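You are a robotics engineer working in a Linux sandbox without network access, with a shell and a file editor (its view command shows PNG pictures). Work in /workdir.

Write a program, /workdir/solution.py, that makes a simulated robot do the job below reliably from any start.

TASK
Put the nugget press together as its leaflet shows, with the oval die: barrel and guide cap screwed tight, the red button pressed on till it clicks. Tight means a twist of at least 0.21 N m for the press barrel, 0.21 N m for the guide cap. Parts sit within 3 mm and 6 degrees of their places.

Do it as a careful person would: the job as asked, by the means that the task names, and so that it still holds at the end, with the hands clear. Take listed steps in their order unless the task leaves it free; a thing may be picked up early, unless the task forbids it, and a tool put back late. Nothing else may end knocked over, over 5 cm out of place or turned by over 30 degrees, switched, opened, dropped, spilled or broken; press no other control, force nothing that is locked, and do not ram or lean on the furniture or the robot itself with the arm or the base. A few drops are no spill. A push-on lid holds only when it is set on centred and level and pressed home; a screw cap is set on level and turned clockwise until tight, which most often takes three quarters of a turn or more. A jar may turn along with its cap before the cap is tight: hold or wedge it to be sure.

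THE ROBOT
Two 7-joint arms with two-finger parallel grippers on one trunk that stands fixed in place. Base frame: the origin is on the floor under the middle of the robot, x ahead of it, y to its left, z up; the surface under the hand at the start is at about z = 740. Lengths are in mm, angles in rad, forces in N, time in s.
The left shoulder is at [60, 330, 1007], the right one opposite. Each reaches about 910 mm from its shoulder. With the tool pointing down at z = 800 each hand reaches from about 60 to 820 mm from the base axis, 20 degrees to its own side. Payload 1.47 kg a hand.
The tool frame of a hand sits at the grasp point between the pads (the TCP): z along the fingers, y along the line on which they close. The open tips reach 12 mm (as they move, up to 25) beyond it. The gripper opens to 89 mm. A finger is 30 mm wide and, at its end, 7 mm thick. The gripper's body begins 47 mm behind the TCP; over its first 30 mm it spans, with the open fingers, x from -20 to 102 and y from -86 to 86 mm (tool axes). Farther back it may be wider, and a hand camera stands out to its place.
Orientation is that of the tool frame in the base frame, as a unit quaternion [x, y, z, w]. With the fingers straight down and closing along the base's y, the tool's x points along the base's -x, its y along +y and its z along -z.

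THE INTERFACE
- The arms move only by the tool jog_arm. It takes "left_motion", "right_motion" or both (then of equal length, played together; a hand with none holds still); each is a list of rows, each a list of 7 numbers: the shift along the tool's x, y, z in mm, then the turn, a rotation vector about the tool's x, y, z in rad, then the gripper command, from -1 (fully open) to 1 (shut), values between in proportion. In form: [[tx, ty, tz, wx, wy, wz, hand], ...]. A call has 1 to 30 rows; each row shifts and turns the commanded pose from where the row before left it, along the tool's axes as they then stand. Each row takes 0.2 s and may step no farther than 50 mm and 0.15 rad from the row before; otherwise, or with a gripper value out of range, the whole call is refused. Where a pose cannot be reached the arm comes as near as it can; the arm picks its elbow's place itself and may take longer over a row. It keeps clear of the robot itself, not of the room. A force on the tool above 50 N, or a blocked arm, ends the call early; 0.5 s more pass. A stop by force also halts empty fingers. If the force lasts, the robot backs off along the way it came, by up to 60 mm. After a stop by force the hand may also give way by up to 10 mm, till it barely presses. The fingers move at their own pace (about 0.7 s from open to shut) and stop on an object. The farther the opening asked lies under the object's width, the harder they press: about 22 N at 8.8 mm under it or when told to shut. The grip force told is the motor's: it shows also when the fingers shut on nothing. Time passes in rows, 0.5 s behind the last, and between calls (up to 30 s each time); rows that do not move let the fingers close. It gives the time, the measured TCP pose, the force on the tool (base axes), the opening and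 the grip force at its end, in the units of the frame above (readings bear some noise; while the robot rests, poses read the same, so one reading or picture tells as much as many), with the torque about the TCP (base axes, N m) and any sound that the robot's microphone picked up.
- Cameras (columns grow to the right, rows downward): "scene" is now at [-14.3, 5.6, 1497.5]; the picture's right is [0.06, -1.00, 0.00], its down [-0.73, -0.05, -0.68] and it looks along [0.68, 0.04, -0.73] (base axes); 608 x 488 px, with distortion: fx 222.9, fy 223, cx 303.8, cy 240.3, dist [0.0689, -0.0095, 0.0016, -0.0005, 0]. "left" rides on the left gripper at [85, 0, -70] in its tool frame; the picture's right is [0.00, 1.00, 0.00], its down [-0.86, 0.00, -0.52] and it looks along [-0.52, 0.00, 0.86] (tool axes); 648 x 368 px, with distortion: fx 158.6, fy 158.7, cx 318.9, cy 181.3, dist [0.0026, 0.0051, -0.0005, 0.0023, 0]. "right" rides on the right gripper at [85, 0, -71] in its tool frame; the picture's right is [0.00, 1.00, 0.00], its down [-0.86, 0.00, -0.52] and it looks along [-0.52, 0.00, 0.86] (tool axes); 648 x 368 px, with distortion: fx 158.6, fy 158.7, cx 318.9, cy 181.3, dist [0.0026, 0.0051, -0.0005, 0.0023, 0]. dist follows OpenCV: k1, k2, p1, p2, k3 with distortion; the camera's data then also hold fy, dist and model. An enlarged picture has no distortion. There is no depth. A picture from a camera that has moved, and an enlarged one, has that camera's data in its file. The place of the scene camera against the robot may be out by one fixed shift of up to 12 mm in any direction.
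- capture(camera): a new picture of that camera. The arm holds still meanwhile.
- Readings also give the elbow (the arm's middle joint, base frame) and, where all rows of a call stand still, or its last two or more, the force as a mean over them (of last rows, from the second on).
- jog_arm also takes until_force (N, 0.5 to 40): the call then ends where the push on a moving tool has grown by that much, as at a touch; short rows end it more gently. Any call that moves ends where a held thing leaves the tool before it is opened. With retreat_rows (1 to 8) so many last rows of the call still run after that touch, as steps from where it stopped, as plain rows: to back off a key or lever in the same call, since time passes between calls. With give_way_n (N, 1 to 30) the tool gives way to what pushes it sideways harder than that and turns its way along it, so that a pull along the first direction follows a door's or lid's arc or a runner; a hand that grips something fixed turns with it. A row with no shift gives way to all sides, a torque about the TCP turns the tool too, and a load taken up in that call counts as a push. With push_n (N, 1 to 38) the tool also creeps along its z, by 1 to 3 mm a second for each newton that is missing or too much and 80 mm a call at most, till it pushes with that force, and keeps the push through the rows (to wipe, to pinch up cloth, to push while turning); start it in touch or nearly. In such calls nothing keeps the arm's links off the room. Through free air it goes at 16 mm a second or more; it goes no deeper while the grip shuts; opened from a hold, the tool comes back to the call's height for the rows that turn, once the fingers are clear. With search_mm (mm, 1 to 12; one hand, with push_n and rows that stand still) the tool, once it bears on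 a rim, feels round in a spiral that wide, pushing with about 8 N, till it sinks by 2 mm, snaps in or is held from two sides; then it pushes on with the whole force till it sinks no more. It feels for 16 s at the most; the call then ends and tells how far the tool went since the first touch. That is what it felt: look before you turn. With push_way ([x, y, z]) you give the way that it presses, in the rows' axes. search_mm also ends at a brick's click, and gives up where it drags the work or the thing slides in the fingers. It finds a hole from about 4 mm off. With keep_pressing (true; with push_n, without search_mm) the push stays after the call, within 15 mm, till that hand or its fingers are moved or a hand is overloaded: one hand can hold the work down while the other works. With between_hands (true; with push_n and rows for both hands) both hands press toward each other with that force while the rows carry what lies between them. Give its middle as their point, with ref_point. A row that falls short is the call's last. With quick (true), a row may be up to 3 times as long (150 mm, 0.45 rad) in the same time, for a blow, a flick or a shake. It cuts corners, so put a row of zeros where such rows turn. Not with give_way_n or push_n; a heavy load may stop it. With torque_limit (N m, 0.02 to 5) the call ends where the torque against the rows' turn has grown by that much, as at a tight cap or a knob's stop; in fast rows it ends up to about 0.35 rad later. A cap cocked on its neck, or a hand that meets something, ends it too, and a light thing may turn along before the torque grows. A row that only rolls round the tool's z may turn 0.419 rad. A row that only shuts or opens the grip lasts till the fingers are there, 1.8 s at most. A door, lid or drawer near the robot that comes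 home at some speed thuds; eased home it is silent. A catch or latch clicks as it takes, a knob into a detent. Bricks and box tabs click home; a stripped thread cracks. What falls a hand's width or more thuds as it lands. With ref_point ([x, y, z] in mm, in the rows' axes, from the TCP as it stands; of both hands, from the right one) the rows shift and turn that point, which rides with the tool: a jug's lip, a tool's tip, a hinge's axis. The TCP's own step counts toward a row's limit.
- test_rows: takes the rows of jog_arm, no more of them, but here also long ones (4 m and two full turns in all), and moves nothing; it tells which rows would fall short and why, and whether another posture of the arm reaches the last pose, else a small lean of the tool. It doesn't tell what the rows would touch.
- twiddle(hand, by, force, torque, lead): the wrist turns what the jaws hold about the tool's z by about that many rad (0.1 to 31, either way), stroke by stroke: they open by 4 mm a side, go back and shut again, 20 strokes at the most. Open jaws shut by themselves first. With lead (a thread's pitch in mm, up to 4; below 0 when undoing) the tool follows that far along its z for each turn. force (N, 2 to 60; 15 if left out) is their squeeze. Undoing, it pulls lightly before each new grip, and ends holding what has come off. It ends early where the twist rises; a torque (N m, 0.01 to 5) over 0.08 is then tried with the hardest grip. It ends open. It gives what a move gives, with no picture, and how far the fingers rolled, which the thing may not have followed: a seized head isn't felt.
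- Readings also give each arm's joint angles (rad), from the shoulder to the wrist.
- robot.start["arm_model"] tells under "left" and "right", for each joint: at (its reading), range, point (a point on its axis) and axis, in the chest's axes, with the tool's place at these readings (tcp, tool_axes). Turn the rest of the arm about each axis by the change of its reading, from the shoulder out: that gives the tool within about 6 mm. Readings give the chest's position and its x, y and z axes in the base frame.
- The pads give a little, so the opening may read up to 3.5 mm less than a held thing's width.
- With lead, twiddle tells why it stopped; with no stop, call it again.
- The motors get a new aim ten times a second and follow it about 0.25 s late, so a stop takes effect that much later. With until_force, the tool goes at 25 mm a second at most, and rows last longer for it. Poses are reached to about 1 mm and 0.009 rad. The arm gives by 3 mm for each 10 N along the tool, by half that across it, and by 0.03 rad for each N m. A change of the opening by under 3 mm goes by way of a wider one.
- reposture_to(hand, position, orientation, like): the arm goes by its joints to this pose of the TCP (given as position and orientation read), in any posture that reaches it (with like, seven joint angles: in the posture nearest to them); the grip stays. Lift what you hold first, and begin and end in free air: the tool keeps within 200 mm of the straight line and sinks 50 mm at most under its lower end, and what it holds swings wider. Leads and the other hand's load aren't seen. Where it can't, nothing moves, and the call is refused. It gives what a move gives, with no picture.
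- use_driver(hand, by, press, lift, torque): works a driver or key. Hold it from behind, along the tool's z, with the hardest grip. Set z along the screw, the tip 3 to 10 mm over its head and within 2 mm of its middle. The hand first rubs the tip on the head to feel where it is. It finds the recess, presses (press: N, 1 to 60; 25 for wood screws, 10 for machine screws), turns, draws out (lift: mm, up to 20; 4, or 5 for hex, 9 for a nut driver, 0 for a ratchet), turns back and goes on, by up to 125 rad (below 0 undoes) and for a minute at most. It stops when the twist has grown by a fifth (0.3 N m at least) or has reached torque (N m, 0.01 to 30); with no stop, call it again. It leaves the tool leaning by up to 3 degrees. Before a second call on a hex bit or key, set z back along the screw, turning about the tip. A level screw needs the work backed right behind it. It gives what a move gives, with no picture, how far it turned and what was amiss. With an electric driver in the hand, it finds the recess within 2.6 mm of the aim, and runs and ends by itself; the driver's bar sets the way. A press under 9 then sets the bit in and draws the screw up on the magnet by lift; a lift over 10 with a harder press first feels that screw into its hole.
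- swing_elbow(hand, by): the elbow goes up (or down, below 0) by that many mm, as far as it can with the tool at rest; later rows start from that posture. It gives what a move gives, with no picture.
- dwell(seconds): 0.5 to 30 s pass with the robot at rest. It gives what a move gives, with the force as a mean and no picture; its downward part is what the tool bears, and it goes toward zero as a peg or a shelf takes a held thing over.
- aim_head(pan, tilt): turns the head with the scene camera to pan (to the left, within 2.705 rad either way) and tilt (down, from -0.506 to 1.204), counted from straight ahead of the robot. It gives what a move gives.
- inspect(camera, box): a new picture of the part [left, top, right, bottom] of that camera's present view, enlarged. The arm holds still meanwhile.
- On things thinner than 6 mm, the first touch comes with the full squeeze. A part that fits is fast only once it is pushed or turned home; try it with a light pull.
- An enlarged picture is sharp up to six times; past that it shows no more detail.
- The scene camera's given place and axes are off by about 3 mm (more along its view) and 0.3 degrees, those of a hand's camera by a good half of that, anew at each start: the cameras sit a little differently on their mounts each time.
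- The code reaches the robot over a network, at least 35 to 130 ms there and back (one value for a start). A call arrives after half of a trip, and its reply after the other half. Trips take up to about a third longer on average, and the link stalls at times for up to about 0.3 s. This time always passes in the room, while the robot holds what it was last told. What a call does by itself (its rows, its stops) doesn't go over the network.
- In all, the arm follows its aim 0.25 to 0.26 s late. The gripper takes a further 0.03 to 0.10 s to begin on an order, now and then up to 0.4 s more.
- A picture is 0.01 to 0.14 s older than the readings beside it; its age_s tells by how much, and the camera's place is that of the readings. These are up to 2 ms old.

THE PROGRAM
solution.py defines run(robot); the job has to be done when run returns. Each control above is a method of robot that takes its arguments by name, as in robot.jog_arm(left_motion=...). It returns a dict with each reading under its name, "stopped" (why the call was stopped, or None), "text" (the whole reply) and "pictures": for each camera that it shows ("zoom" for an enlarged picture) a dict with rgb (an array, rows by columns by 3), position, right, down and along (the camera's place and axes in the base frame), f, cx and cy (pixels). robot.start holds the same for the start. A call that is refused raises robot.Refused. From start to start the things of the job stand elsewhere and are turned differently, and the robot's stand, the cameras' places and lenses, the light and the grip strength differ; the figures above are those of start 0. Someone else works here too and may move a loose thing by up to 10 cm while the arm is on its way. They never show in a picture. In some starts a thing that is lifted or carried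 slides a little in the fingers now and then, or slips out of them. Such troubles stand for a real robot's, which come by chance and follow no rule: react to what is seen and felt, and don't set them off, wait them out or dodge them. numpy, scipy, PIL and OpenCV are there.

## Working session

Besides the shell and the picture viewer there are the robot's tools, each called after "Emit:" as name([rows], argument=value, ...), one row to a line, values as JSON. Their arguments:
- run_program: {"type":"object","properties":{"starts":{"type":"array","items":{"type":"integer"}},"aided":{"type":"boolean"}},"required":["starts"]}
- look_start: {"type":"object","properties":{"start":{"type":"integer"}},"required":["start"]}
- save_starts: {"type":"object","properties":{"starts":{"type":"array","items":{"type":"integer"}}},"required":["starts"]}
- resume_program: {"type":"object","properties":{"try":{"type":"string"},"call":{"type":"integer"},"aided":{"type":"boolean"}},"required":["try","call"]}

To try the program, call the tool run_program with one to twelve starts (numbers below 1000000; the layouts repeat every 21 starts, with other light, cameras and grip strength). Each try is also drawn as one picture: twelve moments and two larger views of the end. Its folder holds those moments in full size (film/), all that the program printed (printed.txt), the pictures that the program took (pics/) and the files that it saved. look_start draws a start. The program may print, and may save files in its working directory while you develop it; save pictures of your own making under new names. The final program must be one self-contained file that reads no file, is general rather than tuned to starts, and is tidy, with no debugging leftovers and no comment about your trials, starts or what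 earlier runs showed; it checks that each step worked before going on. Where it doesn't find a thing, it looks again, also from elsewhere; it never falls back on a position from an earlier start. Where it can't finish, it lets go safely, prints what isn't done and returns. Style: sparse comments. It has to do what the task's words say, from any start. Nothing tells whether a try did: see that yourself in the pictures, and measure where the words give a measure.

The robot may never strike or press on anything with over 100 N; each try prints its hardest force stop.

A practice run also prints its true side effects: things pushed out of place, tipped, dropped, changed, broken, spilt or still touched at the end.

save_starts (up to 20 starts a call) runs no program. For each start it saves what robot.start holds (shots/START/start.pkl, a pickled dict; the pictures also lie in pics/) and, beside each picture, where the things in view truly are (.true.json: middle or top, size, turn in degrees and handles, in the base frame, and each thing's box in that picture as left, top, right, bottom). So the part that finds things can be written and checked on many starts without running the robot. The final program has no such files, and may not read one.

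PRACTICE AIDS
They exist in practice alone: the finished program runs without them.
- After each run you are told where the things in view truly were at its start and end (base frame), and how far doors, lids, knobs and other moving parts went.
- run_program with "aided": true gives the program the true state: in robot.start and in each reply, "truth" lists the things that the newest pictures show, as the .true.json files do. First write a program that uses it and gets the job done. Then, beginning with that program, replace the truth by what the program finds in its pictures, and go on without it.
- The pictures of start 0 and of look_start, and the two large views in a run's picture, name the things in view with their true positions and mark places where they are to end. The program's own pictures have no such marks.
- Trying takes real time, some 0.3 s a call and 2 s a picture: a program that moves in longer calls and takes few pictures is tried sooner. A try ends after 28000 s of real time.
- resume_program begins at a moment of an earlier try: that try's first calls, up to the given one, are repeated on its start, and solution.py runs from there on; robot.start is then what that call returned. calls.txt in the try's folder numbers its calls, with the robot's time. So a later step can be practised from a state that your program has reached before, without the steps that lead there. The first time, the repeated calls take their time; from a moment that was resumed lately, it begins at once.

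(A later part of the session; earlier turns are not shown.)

```bash
cd /workdir && ls && cat build.sh && ./build.sh final && python dev/lint.py && wc -l solution.py && free -m
```

```text
__pycache__
build.sh
dev
pics
runs
shots
solution.py
src
src_v1
src_v2a
src_v2b
start0
tr.py
#!/bin/bash
# build.sh dev [extra.py] | final
cd /workdir
if [ "$1" = final ]; then cat src/*.py | grep -v '# DBG$' > solution.py
else cat src/*.py dev/hooks.py $2 > solution.py; fi
python -m py_compile solution.py && wc -l solution.py
1801 solution.py
undefined set()
1801 solution.py
               total        used        free      shared  buff/cache   available
Mem:            3984         339        3682          13         173        3644
Swap:              0           0           0
```

```bash
cd /workdir && cat src/a_geom.py src/b_models.py
```

```text
"""Assembles the nugget press: pan, oval die, barrel, piston, cap, sleeve, handle, button.

Things are found by fitting edge models to enlarged pictures. The press stands too far away for an
upright hand, so the hands work leaning forward, with their cameras looking down on what they hold.
Lengths are in mm and angles in degrees.
"""
import itertools
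from collections import Counter
from contextlib import suppress
from dataclasses import dataclass, replace
from functools import cache, cached_property

import cv2
import numpy as np
from scipy.spatial.transform import Rotation

TABLE = 740.0
SIDE = {"left": 1, "right": -1}


# ---------------------------------------------------------------- poses

def shift(x=0.0, y=0.0, z=0.0):
    pose = np.eye(4)
    pose[:3, 3] = x, y, z
    return pose


def spin(rotvec):
    pose = np.tile(np.eye(4), (*np.shape(rotvec)[:-1], 1, 1))
    pose[..., :3, :3] = Rotation.from_rotvec(rotvec, degrees=True).as_matrix()
    return pose


def yaw(angle):
    return spin(np.multiply.outer(angle, [0, 0, 1]))


def pitch(angle):
    return spin(np.multiply.outer(angle, [0, 1, 0]))


def inv(pose):
    return np.linalg.inv(pose)


def place(pose):
    return pose[..., :3, 3].copy()


def carry(pose, points):
    """Points moved by a pose, or by each of a stack of poses."""
    origin = place(pose) if pose.ndim == 2 else place(pose)[:, None]
    return np.asarray(points, float) @ pose[..., :3, :3].swapaxes(-1, -2) + origin


def about(point, turn):
    return shift(*point) @ turn @ shift(*-np.asarray(point, float))


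def heading(pose):
    return np.degrees(np.arctan2(pose[1, 0], pose[0, 0]))


def tilt(pose):
    return np.degrees(np.arccos(np.clip(pose[..., 2, 2], -1, 1)))


def turn_between(a, b):
    return Rotation.from_matrix(a[:3, :3].T @ b[:3, :3]).as_rotvec(degrees=True)


def blend(a, b, share):
    pose = a @ spin(np.multiply.outer(share, turn_between(a, b)))
    pose[..., :3, 3] = place(a) + np.multiply.outer(share, place(b) - place(a))
    return pose


def raised(pose, height):
    return shift(z=height) @ pose


def turned(pose, pivot, angle):
    return about(pivot, yaw(angle)) @ pose


def wrap(angle, period=360):
    return (angle + period / 2) % period - period / 2


def ramp(value, start, full):
    return np.clip((value - start) / (full - start), 0, 1)


def norm(vectors):
    return np.linalg.norm(vectors, axis=-1)


def unit(vectors):
    return vectors / np.maximum(norm(vectors), 1e-9)[..., None]


# ---------------------------------------------------------------- shapes
# A shape has a signed distance and edges: rows of point, tangent and the radius it is rounded by.

def loop(outline, z, spacing, radius=0.0):
    closed = np.vstack([outline, outline[:1]])
    along = np.r_[0, np.cumsum(norm(np.diff(closed, axis=0)))]
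    at = np.linspace(0, along[-1], max(16, int(along[-1] / spacing)), endpoint=False)

    def sample(s):
        s = s % along[-1]
        return np.c_[np.interp(s, along, closed[:, 0]), np.interp(s, along, closed[:, 1]), np.full(len(s), z)]

    return np.c_[sample(at), unit(sample(at + 0.5) - sample(at - 0.5)), np.full(len(at), radius)]


def ellipse(a, b):
    t = np.linspace(0, 2 * np.pi, 180, endpoint=False)
    return np.c_[a * np.cos(t), b * np.sin(t)]


def extruded(flat, z, z0, z1):
    high = np.abs(z - (z0 + z1) / 2) - (z1 - z0) / 2
    return np.minimum(np.maximum(flat, high), 0) + np.hypot(np.maximum(flat, 0), np.maximum(high, 0))


class Lathe:
    """A closed (radius, height) profile, turned. Corners listed in `faint` give no edge."""

    def __init__(self, *profile, faint=()):
        self.profile, self.faint = np.array(profile, float), faint

    def distance(self, p):
        r, z = np.hypot(p[..., 0], p[..., 1]), p[..., 2]
        least, inside = np.inf, False
        for (r0, z0), (r1, z1) in zip(self.profile, np.roll(self.profile, -1, 0)):
            if r0 == r1 == 0:
                continue
            t = np.clip(((r - r0) * (r1 - r0) + (z - z0) * (z1 - z0)) / ((r1 - r0) ** 2 + (z1 - z0) ** 2), 0, 1)
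            least = np.minimum(least, np.hypot(r - r0 - t * (r1 - r0), z - z0 - t * (z1 - z0)))
            if z0 != z1:
                inside = inside ^ (((z0 > z) != (z1 > z)) & (r < r0 + (z - z0) * (r1 - r0) / (z1 - z0)))
        return np.where(inside, -least, least)

    def edges(self, spacing):
        rows = [loop(ellipse(r, r), z, spacing) for i, (r, z) in enumerate(self.profile)
                if r > 0 and i not in self.faint]
        for (r0, z0), (r1, z1) in zip(self.profile, self.profile[1:]):
            if r0 == r1 > 0 and z1 > z0:
                rows += [[[0, 0, z, 0, 0, 1, r0]] for z in np.arange(z0 + spacing / 2, z1, spacing)]
        return np.vstack(rows)


class Slab:
    """A box with its upright corners rounded by `corner`, all edges by `fillet` and its foot drawn in by `taper`."""

    def __init__(self, x, y, z, corner=0.0, fillet=0.0, taper=0.0, faint=()):
        self.middle, self.faint = np.array([np.mean(x), np.mean(y)]), faint
        self.corner, self.fillet, self.taper, self.z = max(corner, fillet), fillet, taper, z
        self.core = np.array([np.ptp(x), np.ptp(y)]) / 2 - self.corner

    def distance(self, p):
        q, z = np.abs(p[..., :2] - self.middle) - self.core, p[..., 2]
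        flat = norm(np.maximum(q, 0)) + np.minimum(q.max(-1), 0) - self.corner + self.fillet
        flat += self.taper * ramp(z, *self.z[::-1])
        return extruded(flat, z, self.z[0] + self.fillet, self.z[1] - self.fillet) - self.fillet

    def edges(self, spacing):
        t = np.radians(np.arange(2.5, 360, 5))
        ring, radius = np.c_[np.cos(t), np.sin(t)], self.corner - self.fillet + 1e-3
        levels = (self.z[0] + self.fillet, radius - self.taper), (self.z[1] - self.fillet, radius)
        return np.vstack([loop(self.middle + np.sign(ring) * self.core + ring * r, z, spacing, self.fillet)
                          for i, (z, r) in enumerate(levels) if i not in self.faint])


class Bore:
    """An upright hole of elliptic section."""

    def __init__(self, a, b, z):
        self.a, self.b, self.z = a, b, z

    def distance(self, p):
        flat = (np.hypot(p[..., 0] / self.a, p[..., 1] / self.b) - 1) * min(self.a, self.b)
        return extruded(flat, p[..., 2], self.z[0] - 2, self.z[1] + 2)

    def edges(self, spacing):
        return np.vstack([loop(ellipse(self.a, self.b), z, spacing / 2) for z in self.z])


class Thing:
    """A rigid thing with its origin on its axis, at its foot.

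    `paint` gives colours at points of its skin, `marks` those that show only while it lies about.
    `period` is the turn after which it looks the same again, 0 if it is round; it `flips` if it has no right way up.
    """

    def __init__(self, name, solids, holes=(), paint=(), marks=(), period=0, flips=False, spacing=3.0):
        self.name, self.solids, self.holes, self.spacing = name, solids, holes, spacing
        self.paint, self.marks, self.period, self.flips = paint, marks, period, flips
        edges = np.vstack([shape.edges(spacing) for shape in (*solids, *holes)])
        rounded = edges[edges[:, 6] > 0]
        self.edges = np.vstack([edges, rounded * [1, 1, 1, 1, 1, 1, -1]])
        reach = np.abs(edges[:, 6:]) * np.sqrt(1 - np.minimum(edges[:, 3:6] ** 2, 1))
        self.low, self.high = (edges[:, :3] - reach).min(0), (edges[:, :3] + reach).max(0)
        self.middle, self.radius = (self.low + self.high) / 2, norm(self.high - self.low) / 2

    def distance(self, p):
        d = np.min([solid.distance(p) for solid in self.solids], 0)
        for hole in self.holes:
            d = np.maximum(d, -hole.distance(p))
        return d

    @cached_property
    def skin(self):
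        """Points all over the surface, in random order, so that the first few stand for all."""
        points = filled(zip(self.low, self.high), self.spacing / 2)
        return np.random.default_rng(0).permutation(points[np.abs(self.distance(points)) < self.spacing / 4])

    def tidy(self, pose):
        """Of the poses that look alike, the one that is the right way up and has its y axis level."""
        if self.flips and tilt(pose) > 90:
            pose = pose @ about(self.middle, pitch(180))
        if not self.period and 3 < tilt(pose) < 177:
            pose = pose @ yaw(np.degrees(np.arctan2(-pose[2, 1], -pose[2, 0])))
        return pose


def dots(radius, z, count=12):
    t = np.linspace(0, 2 * np.pi, count, endpoint=False)
    return [(radius * np.cos(a), radius * np.sin(a), z) for a in t]


def lattice(xs, ys, zs):
    return np.stack(np.meshgrid(xs, ys, zs, indexing="ij"), -1).reshape(-1, 3).astype(float)


def filled(box, spacing):
    return lattice(*(np.linspace(low, high, int(np.ceil((high - low) / spacing)) + 1) for low, high in box))


def faces(boxes, spacing):
    """Points all over the faces of boxes."""
    blocks = [(filled(box, spacing), np.array(box)) for box in boxes]
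    return np.vstack([points[np.any(points[..., None] == box, axis=(1, 2))] for points, box in blocks])


def clearance(points, things, enough=30):
    """The least distance from the points to the (thing, pose) pairs, if that is less than enough."""
    for thing, pose in things:
        local = carry(inv(pose), points)
        local = local[np.all((local > thing.low - enough) & (local < thing.high + enough), 1)]
        if len(local):
            enough = min(enough, thing.distance(local).min())
    return enough


class Relief:
    """The heights of the things on the table, on a 2 mm grid, each widened by a margin."""

    def __init__(self, things, margin=0):
        self.heights = np.full((550, 800), TABLE, np.float32)
        for thing, pose in things:
            points = carry(pose, thing.skin)
            np.maximum.at(self.heights, self.cells(points), points[:, 2])
        self.heights = cv2.dilate(self.heights, cv2.getStructuringElement(cv2.MORPH_ELLIPSE, (margin | 1,) * 2))

    @staticmethod
    def cells(points):
        return np.clip(points[..., 0] / 2, 0, 549).astype(int), np.clip(points[..., 1] / 2 + 400, 0, 799).astype(int)

    def under(self, points):
        return self.heights[self.cells(points)]

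    def rise(self, points):
        """How far a set of points has to rise to rest on top."""
        return np.max(self.under(points) - points[..., 2], -1)

# ---------------------------------------------------------------- the kit

STAND = Thing("stand", [
    Lathe((21, 46), (41, 46), (43, 48), (43, 62), (41, 64), (30.7, 64), (28.7, 62), (28.7, 55), (27.1, 55),
          (27.1, 50), (21, 50), faint=(0, 6, 7, 8)),
    Slab((-75, 55), (-65, 65), (0, 14), 16, 2),
    Slab((-15, 15), (41, 56), (10, 62), 2, 2), Slab((-15, 15), (-56, -41), (10, 62), 2, 2)],
    paint=[("red", dots(35, 64) + list(lattice([-62, -50], [-52, 52], [14])))], period=360, spacing=4)
PAN = Thing("catch pan",
            [Slab((-42, 42), (-37.8, 37.8), (0, 20.7), 8.5, taper=3.2),
             Slab((-62, -40.2), (-12, 12), (11.5, 12.5), faint=(0,)),
             Slab((-68.8, -61.5), (-13.8, 13.8), (6.5, 23), 1.5, 1.5)],
            [Slab((-41, 41), (-36.8, 36.8), (1, 20.7), 7.5, taper=3.2, faint=(0,)),
             Slab((-35.5, 35.5), (-33.5, 33.5), (2.2, 23), 3.7, faint=(1,))],
            [("black", lattice([-66, -64], [-9, 0, 9], [23]))],
            [("steel", [*lattice([-20, 20], [-20, 20], [2]), *lattice([-55, -49], [-5, 5], [12.5])])], period=360)
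DIE = Thing("oval die", [Lathe((0, 0), (26.5, 0), (26.5, 6), (0, 6))], [Bore(19, 13.2, (0, 6))],
            [("yellow", dots(23, 6))], [("plain", dots(4, 3, 6))], period=180, flips=True)
NOODLE_DIE = Thing("noodle die", DIE.solids, paint=DIE.paint, flips=True)
BOARD = Thing("die board", [Slab((-85, 85), (-36, 36), (0, 7), 1, 1), Slab((-78, 78), (15, 21), (6, 14.5)),
                            Slab((-78, 78), (-21, -15), (6, 14.5))],
              paint=[("wood", lattice([-75, 0, 75], [-30, 30], [7]))], period=180, spacing=6)
BARREL = Thing("barrel", [Lathe((25.5, 0), (27.5, 0), (27.5, 8), (29.5, 10), (29.5, 26), (28, 27.7), (28, 65),
                                (27, 66), (25.5, 66), faint=(2, 3, 6))],
               paint=[("steel", dots(26, 66) + dots(28, 45))])
PISTON = Thing("piston", [Lathe((0, 0), (23, 0), (24, 1), (24, 14), (5, 14), (5, 120), (3.4, 122), (0, 122),
                                faint=(1,))],
               marks=[("white", dots(17, 14))])
CAP = Thing("guide cap", [Lathe((28.5, 0), (31.3, 0), (31.3, 10.7), (29.6, 12.5), (17, 12.5), (17, 25), (16, 26),
                                (5.5, 26), (5.5, 9), (28.5, 9), faint=(4, 5))],
            paint=[("black", dots(24, 12.5) + dots(11, 26))])
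SLEEVE = Thing("sleeve", [Lathe((6.6, 0), (9.5, 0), (9.5, 14), (6.6, 14), (5.6, 13), (5.6, 1))],
               paint=[("green", dots(8, 14) + dots(9.5, 7))], flips=True, spacing=1.5)
HANDLE = Thing("handle", [Slab((-54, 54), (-11.1, 11.1), (0, 14), 8, 3)], [Bore(5.6, 5.6, (0, 14))],
               [("wood", lattice([-44, -28, -12, 12, 28, 44], [-5, 5], [13]))], [("dark", dots(2, 14, 4))],
               period=180, flips=True)
BUTTON = Thing("button", [Lathe((5.5, 0), (10.5, 0), (10.5, 12), (8, 15.5), (0, 15.5), (0, 10), (5.5, 10))],
               paint=[("red", dots(5, 15.5, 6) + dots(10.5, 6))], spacing=1.5)
LEAFLET = Thing("leaflet", [Slab((0, 310), (-213, 213), (-3, 0), faint=(0,))],
                [Slab((7.5, 303), (-203.7, 203.7), (-0.1, 0), faint=(0,))], period=360, spacing=7)
NEIGHBOURS = Thing("other kits", [Slab((-260, 130), (-600, -300), (0, 45)), Slab((-260, 130), (275, 600), (0, 45)),
                                  Slab((-260, 130), (385, 600), (0, 105))], spacing=50)
TABLES = Thing("tables", [Slab((-232, 130), (-600, 600), (-90, 0)), Slab((-600, 130), (-600, -265), (-90, 0))],
               spacing=50)


# ---------------------------------------------------------------- the hand

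def tip_depth(opening):
    return np.interp(opening, [20, 40, 60, 75, 89], [25, 23.5, 20, 16.5, 12])


def finger_boxes(opening):
    y, z = opening / 2, tip_depth(opening)
    half = [((-15, 15), (y, y + 7), (z - 38, z)), ((-9, 9), (y + 7, y + 14), (z - 40, z - 7)),
            ((-14, 14), (y + 1, y + 22), (z - 56, z - 38)), ((-8, 8), (y + 14, y + 43), (z - 85, z - 48))]
    return half + [(x, (-y[1], -y[0]), z) for x, y, z in half]


PALM = [((-22, 22), (-46, 46), (-80, -47)), ((-36, 36), (-46, 46), (-150, -80))]
FITTINGS = [((66, 103), (-15, 15), (-100, -55)), ((-53, -22), (-16, 16), (-112, -76))]
WRIST = [((-45, 45), (-45, 45), (-290, -150)), ((-118, -45), (-42, 42), (-289, -205))]
WRIST_SKIN = faces(WRIST, 25)


@cache
def hand_skin(opening, spacing=10):
    return np.vstack([faces(finger_boxes(opening) + PALM + FITTINGS, spacing), WRIST_SKIN])


@cache
def hand_corners(opening):
    return faces(finger_boxes(opening) + PALM + FITTINGS, 200)
```

```bash
cd /workdir && cat src/c_vision.py
```

```text
# ---------------------------------------------------------------- seeing

FLAT, FREE, PLAY = np.array([[5, 5, 0, 0, 0, 8], [3, 3, 2, 5, 5, 8], [0.2, 0.2, 0.2, 0, 0, 0]])


def pixel(picture, local):
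    """Where points given in a camera's own axes fall in its full, distorted picture."""
    x, y = (local[..., :2] / local[..., 2:]).T
    k1, k2, p1, p2, k3 = picture["dist"]
    r2 = x * x + y * y
    gain = 1 + r2 * (k1 + r2 * (k2 + r2 * k3))
    x, y = x * gain + 2 * p1 * x * y + p2 * (r2 + 2 * x * x), y * gain + 2 * p2 * x * y + p1 * (r2 + 2 * y * y)
    return np.array([picture["cx"] + picture["f"] * x, picture["cy"] + picture["f"] * y]).T


def camera_pose(picture):
    pose = shift(*picture["position"])
    pose[:3, :3] = Rotation.from_matrix(np.c_[picture["right"], picture["down"], picture["along"]]).as_matrix()
    return pose


def hidden(eye, hands, points, things, own=None):
    """Which points lie behind one of the (tool, opening) hands or one of the (thing, pose) pairs."""
    rays = unit(eye - points)
    blocked = np.zeros(len(points), bool)
    for tool, opening in hands:
        start, way = carry(inv(tool), points)[:, None], (rays @ tool[:3, :3])[:, None] + 1e-9
        boxes = np.array(finger_boxes(opening) + PALM)
        ends = (boxes[..., 0] - 0.8 - start) / way, (boxes[..., 1] + 0.8 - start) / way
        enter, leave = np.minimum(*ends).max(-1), np.maximum(*ends).min(-1)
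        blocked |= np.any((leave > np.maximum(enter, 0)) & (enter < norm(eye - points)[:, None]), 1)
    for thing, pose in things:
        start, way = carry(inv(pose), points), rays @ pose[:3, :3]
        nearest = np.maximum(np.sum((thing.middle - start) * way, 1), 0)
        todo = np.flatnonzero(~blocked & (norm(start + way * nearest[:, None] - thing.middle) < thing.radius))
        end = np.minimum(nearest + thing.radius, norm(eye - points))
        gone = np.maximum(nearest - thing.radius, 0) + (0 if thing is own else 1.5)
        margin = -0.2 if thing is own else 0.3
        while len(todo):
            d = thing.distance(start[todo] + way[todo] * gone[todo, None])
            blocked[todo[d < margin]] = True
            gone[todo] += np.maximum(d, 0.8)
            todo = todo[(d >= margin) & (gone[todo] < end[todo])]
    return blocked


class View:
    """An enlarged picture from a camera at `carrier @ mount`, with the hands that may hide things in it."""

    def __init__(self, picture, camera, carrier, mount, hands=()):
        self.camera, self.carrier, self.hands, self.grey = camera, carrier, hands, None
        self.pose = carrier @ mount
        self.f, self.centre = picture["f"], np.array([picture["cx"], picture["cy"]])
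        self.rgb = np.asarray(picture["rgb"], np.float32)
        self.size = np.array(self.rgb.shape[1::-1])
        self.smooth = cv2.GaussianBlur(np.log(self.rgb + 25), (0, 0), 0.8)
        self.maps = {"new": np.ones(self.rgb.shape[:2], np.float32)}

    def project(self, points):
        local = (points - self.pose[:3, 3]) @ self.pose[:3, :3]
        return local[..., :2] / np.maximum(local[..., 2:], 1) * self.f + self.centre

    def scale(self, point):
        return self.f / max((point - self.pose[:3, 3]) @ self.pose[:3, 2], 1)

    def shows(self, uv, border=3):
        return np.all((uv >= border) & (uv < self.size - border - 1), -1)

    def sample(self, image, points, offsets, *layer):
        """The image's values at the points, with a row for each offset; 0 outside of the picture."""
        points = ((points - self.pose[:3, 3]) @ self.pose[:3, :3]).T.astype(np.float32)
        offsets = (offsets @ self.pose[:3, :3]).T.astype(np.float32)
        x, y, z = points[:, None] + offsets[..., None]
        gain = np.float32(self.f) / np.maximum(z, 1)
        u, v = ((a * gain + np.float32(c + 0.5)).astype(np.int32) for a, c in zip((x, y), self.centre))
        shown = (u >= 0) & (v >= 0) & (u < self.size[0]) & (v < self.size[1])
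        return image[(*layer, v * shown, u * shown)] * shown

    def table_colour(self, point):
        """The colour of the grey table round a point, to which all other colours are referred."""
        points = lattice(np.arange(-140, 100, 8), np.arange(-200, 201, 8), [0]) + [*point[:2], TABLE]
        uv = self.project(points[~self.hidden(points, ())])
        colours = self.rgb[tuple(uv[self.shows(uv)].astype(int).T[::-1])]
        if len(colours) < 20:
            colours = self.rgb[::8, ::8].reshape(-1, 3)
        saturation = np.ptp(colours, axis=1) / (colours.max(1) + 1)
        return np.median(colours[saturation <= np.median(saturation)], 0) + 1

    def colour(self, name):
        if name not in self.maps:
            rgb = cv2.GaussianBlur(self.rgb, (0, 0), 1.2) / self.grey
            hue, sat, val = cv2.split(cv2.cvtColor(rgb.astype(np.float32), cv2.COLOR_RGB2HSV))

            def tint(middle, width, least):
                return ramp(np.abs(wrap(hue - middle)), width + 8, width) * ramp(sat, least - 0.12, least)

            pale, shade = ramp(sat, 0.42, 0.28), self.smooth.mean(-1)
            size = max(3, int(5 * self.f / (self.pose[2, 3] - TABLE) * abs(self.pose[2, 2])) | 1)
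            spotted = cv2.morphologyEx(shade, cv2.MORPH_BLACKHAT, np.ones((size + 2, size + 2), np.uint8))
            self.maps.update(red=tint(0, 10, 0.4), green=tint(135, 35, 0.27), yellow=tint(44, 12, 0.36),
                             wood=tint(32, 10, 0.3), steel=pale, white=pale * ramp(val, 0.85, 1.15),
                             black=ramp(val, 0.85, 0.6) * ramp(sat, 0.6, 0.45), dark=ramp(val, 0.85, 0.6),
                             plain=ramp(cv2.dilate(spotted, np.ones((size, size), np.uint8)), 0.3, 0.12))
        return self.maps[name]

    def edge_maps(self, blur):
        """For eight directions, from 0 to 255: how much each pixel looks like an edge across that direction."""
        blur = 2.0 ** round(np.log2(max(blur, 1)))
        if blur not in self.maps:
            gx, gy = (cv2.Sobel(self.smooth, cv2.CV_32F, *d) / 8 for d in ((1, 0), (0, 1)))
            slopes = np.array([norm(gx * np.cos(a) + gy * np.sin(a)) for a in np.arange(8) * np.pi / 8], np.float32)
            strength = slopes / (slopes + 0.03)
            strength = np.uint8(255 * np.maximum(strength - np.roll(strength, 4, 0), 0))
            spread = np.ones((int(blur) // 2 * 2 + 1,) * 2, np.uint8)
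            self.maps[blur] = np.array([cv2.GaussianBlur(cv2.dilate(s, spread), (0, 0), blur / 2) for s in strength])
        return self.maps[blur]

    def compare(self, earlier):
        """Makes "new" a colour: that of whatever has changed since an earlier picture of the same place."""
        change = cv2.GaussianBlur(self.smooth - earlier, (0, 0), 1.3)
        change -= np.median(change, (0, 1))
        self.maps["new"] = cv2.dilate(ramp(np.abs(change).max(-1), 0.06, 0.14), np.ones((3, 3), np.uint8))

    def hidden(self, points, things, own=None):
        return hidden(place(self.pose), self.hands, points, things, own)

    def outline(self, thing, pose, others=(), every=1):
        """The edge points of a thing that nothing hides, with their pixels and their normals in the picture."""
        edges = thing.edges[::every]
        points, tangents = carry(pose, edges[:, :3]), edges[:, 3:6] @ pose[:3, :3].T
        across = np.cross(tangents, points - place(self.pose))
        radius, away = edges[:, 6:], np.maximum(norm(across), 1e-6)[:, None]
        sine = np.clip(radius / away, -1, 1)
        points = points + radius * (across * np.sqrt(1 - sine ** 2) + np.cross(tangents, across) * sine) / away
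        uv = self.project(points)
        slanted = away[:, 0] > np.maximum(0.15 * norm(points - place(self.pose)), 1.2 * np.abs(radius[:, 0]))
        keep = np.flatnonzero(slanted & (points[:, 2] > TABLE - 3))
        keep = keep[~self.hidden(points[keep], [(thing, pose), *others], thing)]
        run = unit(self.project(points[keep] + 0.1 * tangents[keep]) - uv[keep])
        return points[keep], uv[keep], np.c_[-run[:, 1], run[:, 0]]

    def nearest_edges(self, uv, normals, reach):
        """How far along its normal each pixel is from the best edge near it, and how clear that edge is."""
        steps = np.arange(-np.ceil(reach) - 1.5, np.ceil(reach) + 1.6, 0.5)
        profile = 0
        for side in (-2, 0, 2):
            at = uv[:, None] + normals[:, None] * steps[:, None] + side * (normals[:, None, ::-1] * [1, -1])
            profile = profile + cv2.remap(self.smooth, at.astype(np.float32), None, cv2.INTER_LINEAR,
                                          borderMode=cv2.BORDER_REPLICATE) / 3
        slope, steps = norm(profile[:, 2:] - profile[:, :-2]), steps[1:-1]
        before, here, after = slope[:, :-2], slope[:, 1:-1], slope[:, 2:]
        clear = np.where((here >= before) & (here > after), here ** 2 / (here ** 2 + 0.04 ** 2), 0)
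        pick = np.arange(len(uv)), np.argmax(clear * np.exp(-(steps[1:-1] / reach) ** 2), 1)
        nudge = 0.25 * (before - after)[pick] / np.minimum((before - 2 * here + after)[pick], -1e-6)
        return steps[1:-1][pick[1]] + np.clip(nudge, -0.5, 0.5), clear[pick] * self.shows(uv)

    def pull(self, thing, pose, others, reach):
        """Edge points, the way in space that each is measured along, their misses in mm and their weights."""
        points, uv, normals = self.outline(thing, pose, others)
        if not len(points):
            return points, points, np.zeros(0), np.zeros(0)
        scale = self.scale(points.mean(0))
        reach = max(reach * scale, 1.5)
        miss, clear = self.nearest_edges(uv, normals, reach)
        ways = np.stack([np.sum((self.project(points + 0.1 * axis) - uv) * normals, 1) for axis in np.eye(3)], 1)
        weight = clear / (1 + (2.5 * miss / reach) ** 2) ** 2 / (0.25 ** 2 + (1 / scale) ** 2)
        return points, ways / 0.1 / scale, miss / scale, weight

    def bulk(self, thing, pose):
        """From 0 to 1: the weight of a match, which is less where a thing shows only its end or its rim."""
        ray, scatter = unit(place(self.pose) - place(pose)) @ pose[:3, :3], np.cov(thing.skin[:200].T)
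        return (ray @ np.linalg.solve(scatter, ray) * np.linalg.eigvalsh(scatter)[0]) ** (1 / 8)

    def painted(self, paint, pose, others=(), offsets=np.zeros((1, 3))):
        """The share of a thing's visible paint that has the right colour, at each of the offsets."""
        share = np.ones(len(offsets))
        for name, points in paint:
            points = carry(pose, points)
            points = points[~self.hidden(points, others)]
            if len(points):
                share *= self.sample(self.colour(name), points, offsets).mean(1)
        return share

    def scan(self, thing, pose, offsets, grain, others=(), marks=()):
        """How well a thing matches the picture when it is shifted by each of the offsets."""
        score = self.painted([*thing.paint, *marks], pose, others, offsets)
        worth = np.flatnonzero(score > 0.35)
        points, _, normals = self.outline(thing, pose, others, 3) if len(worth) else ([], [], [])
        result = np.zeros(len(offsets))
        if len(points) >= 8:
            bins = np.round(np.arctan2(normals[:, 1], normals[:, 0]) / np.pi * 8).astype(int) % 8
            maps = self.edge_maps(grain * self.scale(points.mean(0)))
            hits = self.sample(maps, points, offsets[worth], bins)
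            result[worth] = hits.sum(1) / 255 / (len(points) + 6) * (0.5 + 0.5 * score[worth])
        return result

    def match(self, thing, pose, others=()):
        """From 0 to 1: how much of a thing's outline lies on edges, given that its colour is there."""
        points, uv, normals = self.outline(thing, pose, others)
        if len(points) < 15:
            return 0.0
        near = max(0.3 * self.scale(points.mean(0)), 0.8)
        miss, clear = self.nearest_edges(uv, normals, 1.5 * near)
        return float(np.sum(clear * (np.abs(miss) < near)) / (len(points) + 10)
                     * ramp(self.painted(thing.paint, pose, others)[0], 0.1, 0.6))


def sensitivity(points, ways, frame):
    """How each measure changes with shifts along, and turns about, the axes of a frame."""
    axes = frame[:3, :3]
    return np.c_[ways @ axes, np.radians(np.cross(points - place(frame), ways) @ axes)]


def nudged(frame, step):
    return frame @ shift(*step[:3]) @ spin(step[3:])


def refine(views, thing, pose, slack, others=(), axes=None, reaches=(1.8, 1.2, 0.8, 0.5, 0.5)):
    """Fits a thing's pose. `slack` tells how far it may be out along and about the axes (the base's by default)."""
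    prior, total = np.diag(1 / np.maximum(slack, 1e-3) ** 2), np.zeros(6)
    for reach in reaches:
        frame = np.eye(4) if axes is None else axes.copy()
        frame[:3, 3] = carry(pose, thing.middle)
        normal, rhs = prior.copy(), -prior @ total
        for view in views:
            points, ways, miss, weight = view.pull(thing, pose, others, reach)
            rows = sensitivity(points, ways, frame)
            normal += (rows.T * weight) @ rows
            rhs += (rows.T * weight) @ miss
        step = np.linalg.solve(normal, rhs)
        total += step
        pose = nudged(frame, step) @ inv(frame) @ pose
    return pose


def best(results):
    return max(results, key=lambda result: result[0], default=(0.0, None))


def agreement(views, thing, pose, others):
    """The mean match of a pose in the views, which may be out by a little against each other."""
    poses = [refine([view], thing, pose, PLAY, others, reaches=[0.7] * (len(views) > 1)) for view in views]
    return np.mean([view.match(thing, pose, others) for view, pose in zip(views, poses)])


def best_of(views, thing, starts, slack, others=(), axes=None):
    """Refines each of the starting poses and gives the best (match, pose)."""
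    poses = [refine(views, thing, pose, slack, others, axes) for pose in starts]
    return best((agreement(views, thing, pose, others), pose) for pose in poses)


def spread(x, y, z, grain):
    return lattice(*(grain * np.arange(-np.ceil(half / grain), np.ceil(half / grain) + 1) for half in (x, y, z)))


def peaks(views, thing, pose, offsets, grain, others=(), count=1, marks=()):
    """The best few (score, pose) among the shifts of a pose."""
    scores, found = np.mean([view.scan(thing, pose, offsets, grain, others, marks) for view in views], 0), []
    while len(found) < count and scores.max() > 0:
        offset = offsets[scores.argmax()]
        found.append((scores.max(), shift(*offset) @ pose))
        scores[norm(offsets - offset) < 3 * grain] = 0
    return found


def ranked(results):
    return [pose for _, pose in sorted(results, key=lambda result: -result[0])]


def vacant(thing, pose, others):
    """Whether a thing would be clear of the others, and not be mistaken for one of them."""
    for other, at in others:
        apart = carry(at, other.middle) - carry(pose, thing.middle)
        if norm(apart * [0.2, 0.2, 1] if other.solids is thing.solids else apart) < 4:
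            return False
    return clearance(carry(pose, thing.edges[:, :3]), others, 0) > -2.5 - (tilt(pose) > 3) * thing.radius / 10


def shortlist(results, thing, others, at_one_place):
    """The best dozen poses that are vacant."""
    poses = []
    for pose in ranked(results):
        gaps = [norm(carry(pose, thing.middle) - carry(other, thing.middle)) for other in poses]
        if sum(gap < 6 + thing.radius / 4 for gap in gaps) < at_one_place and vacant(thing, pose, others):
            poses.append(pose)
        if len(poses) == 12:
            break
    return poses


def tiles(view, middle, span, grain):
    """Cuts an area into patches in which a thing looks alike: their centres, and the offsets that fill one."""
    counts = np.ceil(10 * np.asarray(span) / norm(place(view.pose) - middle) - 0.5).clip(1).astype(int)
    half = np.asarray(span) / counts
    centres = lattice(*(size * np.arange(1 - count, count, 2) for size, count in zip(half, counts)), [0])
    return centres + [*middle[:2], 0], spread(*half, 0, grain)


def upright(thing, z=TABLE, within=180):
    if not thing.period:
        return [shift(z=z)]
    within, step = min(within, thing.period / 2), min(12.0, 280 / thing.radius)
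    return list(shift(z=z) @ yaw(np.linspace(-within, within, 2 * int(within / step + 0.9) + 1)))


def search(view, thing, rests, middle, span, others=()):
    """The best (match, pose) of a thing within `span` (x, y) of `middle`; `rests` are its poses at the origin."""
    grain = 2.0 if thing.radius < 50 else 3.0
    centres, offsets = tiles(view, middle, span, grain)
    found = [result for centre, rest in itertools.product(centres, rests)
             for result in peaks([view], thing, shift(*centre) @ rest, offsets, grain,
                                 others if max(span) < 30 else (), 3, thing.marks)]
    coarse = shortlist(found, thing, others, 3)
    fine = [result for pose in coarse for result in peaks([view], thing, pose, spread(4, 4, 0, 0.7), 0.7, others, 2)]
    return best_of([view], thing, ranked(fine)[:5] + coarse[:1], FLAT, others)


@cache
def tumbles(thing):
    """All ways in which a thing may lie, with its middle at the origin, each with the points of its underside."""
    found = []
    for angle in range(0, 46 if thing is PAN else 91 if thing.flips else 181, 15):
        ways = np.linspace(0, 360, max(1, round(24 * np.sin(np.radians(angle)))), endpoint=False)
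        for way, twist in itertools.product(ways, range(0, thing.period or 1, 15)):
            pose = yaw(way) @ pitch(angle) @ yaw(twist - way) @ shift(*-thing.middle)
            points = carry(pose, thing.skin[:3000])
            points = points[np.argsort(points[:, 2])]
            lowest = np.unique(np.floor(points[:, :2] / (thing.radius / 6)) @ [1, 1000], return_index=True)[1]
            found.append((pose, points[lowest].astype(np.float32)))
    return found


def climb(views, thing, pose, others):
    """Turns and shifts a pose, in ever smaller steps, for as long as it matches better."""
    for grain in np.geomspace(max(thing.radius / 14, 1), 0.7, 3 if thing.radius > 25 else 2):
        offsets = spread(2 * grain, 2 * grain, grain, grain)
        turns = spin(np.vstack([np.zeros(3), np.eye(3), -np.eye(3)]) * 100 * grain / thing.radius)
        score = 0
        for _ in range(4):
            better, moved = best(result for turn in turns for result in peaks(
                views, thing, about(carry(pose, thing.middle), turn) @ pose, offsets, grain, others))
            if better < score + 0.004:
                break
            score, pose = better, moved
    return pose


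def sway(offsets, gaps):
    """How far a thing's middle could sink by tipping over, from its points' offsets and the gaps under them."""
    return -np.min([np.max(offsets[:, :2] @ way - gaps, -1) for way in ellipse(0.35, 0.35)[::30]], 0)


def steadiness(thing, pose, others):
    """From 0 to 1: whether a thing could rest in a pose, neither afloat nor sunk into something."""
    points = carry(pose, thing.skin[:1500])
    gaps = np.min([points[:, 2] - TABLE, *(other.distance(carry(inv(at), points)) for other, at in others)], 0)
    off = max(abs(gaps.min()), sway(points - carry(pose, thing.middle), gaps) - thing.radius / 25)
    return ramp(off, 9, 3)


def rummage(views, thing, middle, span, others):
    """Like search, for a thing that may have fallen on anything, any way up; gives all (match, pose) worth a look."""
    relief, grain, near = Relief(others, 3), max(2.0, thing.radius / 14), max(span) < 60
    centres, offsets = tiles(views[0], middle, span, grain)
    traces, found, fresh = [], [], [("new", thing.skin[:24])]
    for view in views:
        trace = view.colour("new") * (view.colour(thing.paint[0][0]) if thing.paint else 1)
        trace = cv2.erode(trace, np.ones((3, 3), np.uint8))
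        traces.append(cv2.dilate(trace, np.ones((int(1.4 * thing.radius * view.scale(middle)),) * 2, np.uint8)))
    for centre in centres:
        spots = centre + offsets
        spots[:, 2] = relief.under(spots) + thing.radius / 3
        traced = sum(view.sample(trace, spots, np.zeros((1, 3)))[0] for view, trace in zip(views, traces)) > 0.7
        spots = spots[traced, :2].astype(np.float32)
        for pose, underside in tumbles(thing) if len(spots) else ():
            gaps = underside[:, 2] - relief.under(underside[:, :2] + spots[:, None])
            heights = -gaps.min(1)
            rests = np.c_[spots, heights][sway(underside, gaps + heights[:, None]) < 2 + thing.radius / 25]
            if len(rests):
                mean = np.median(rests, 0)
                found += [(score * views[0].bulk(thing, at), at) for score, at in peaks(
                    views, thing, shift(*mean) @ pose, rests - mean, grain, others if near else (), 2, fresh)]
    results = [best_of(views, thing, [climb(views, thing, pose, others)], FREE if len(views) > 1 else FLAT, others)
               for pose in shortlist(found, thing, others, 12 if near else 3)]
    return [(match * views[0].painted(fresh, pose, others)[0] * max(view.bulk(thing, pose) for view in views)
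             * (0.4 + 0.6 * steadiness(thing, pose, others)), pose) for match, pose in results]


def calibrate(sightings, thing, pose, mounts):
    """Fits a thing's place together with the cameras' mounts, from views and the pose that each one suggests."""
    cameras = sorted({view.camera for view in sightings})
    prior = np.diag(1 / np.maximum(np.r_[4 * FLAT, np.tile([3, 3, 4, 0.2, 0.2, 0.2], len(cameras))], 1e-3) ** 2)
    total = np.zeros(len(prior))
    for reach in (0.7, 1.0, 0.7, 0.5, 0.5):
        normal, rhs = prior.copy(), -prior @ total
        for view, seen in sightings.items():
            seen = pose if total.any() else seen
            points, ways, miss, weight = view.pull(thing, seen, (), reach)
            miss = miss + np.sum(ways * (points - carry(pose @ inv(seen), points)), 1)
            rows = np.zeros((len(points), len(prior)))
            column = 6 + 6 * cameras.index(view.camera)
            rows[:, :6] = sensitivity(points, ways, pose)
            rows[:, column:column + 6] = -sensitivity(points, ways, view.pose)
            normal += (rows.T * weight) @ rows
            rhs += (rows.T * weight) @ miss
        step = np.linalg.solve(normal, rhs)
        total += step
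        pose = nudged(pose, step[:6])
        for camera, part in zip(cameras, step[6:].reshape(-1, 6)):
            mounts[camera] = nudged(mounts[camera], part)
        for view in sightings:
            view.pose = view.carrier @ mounts[view.camera]
    return pose
```

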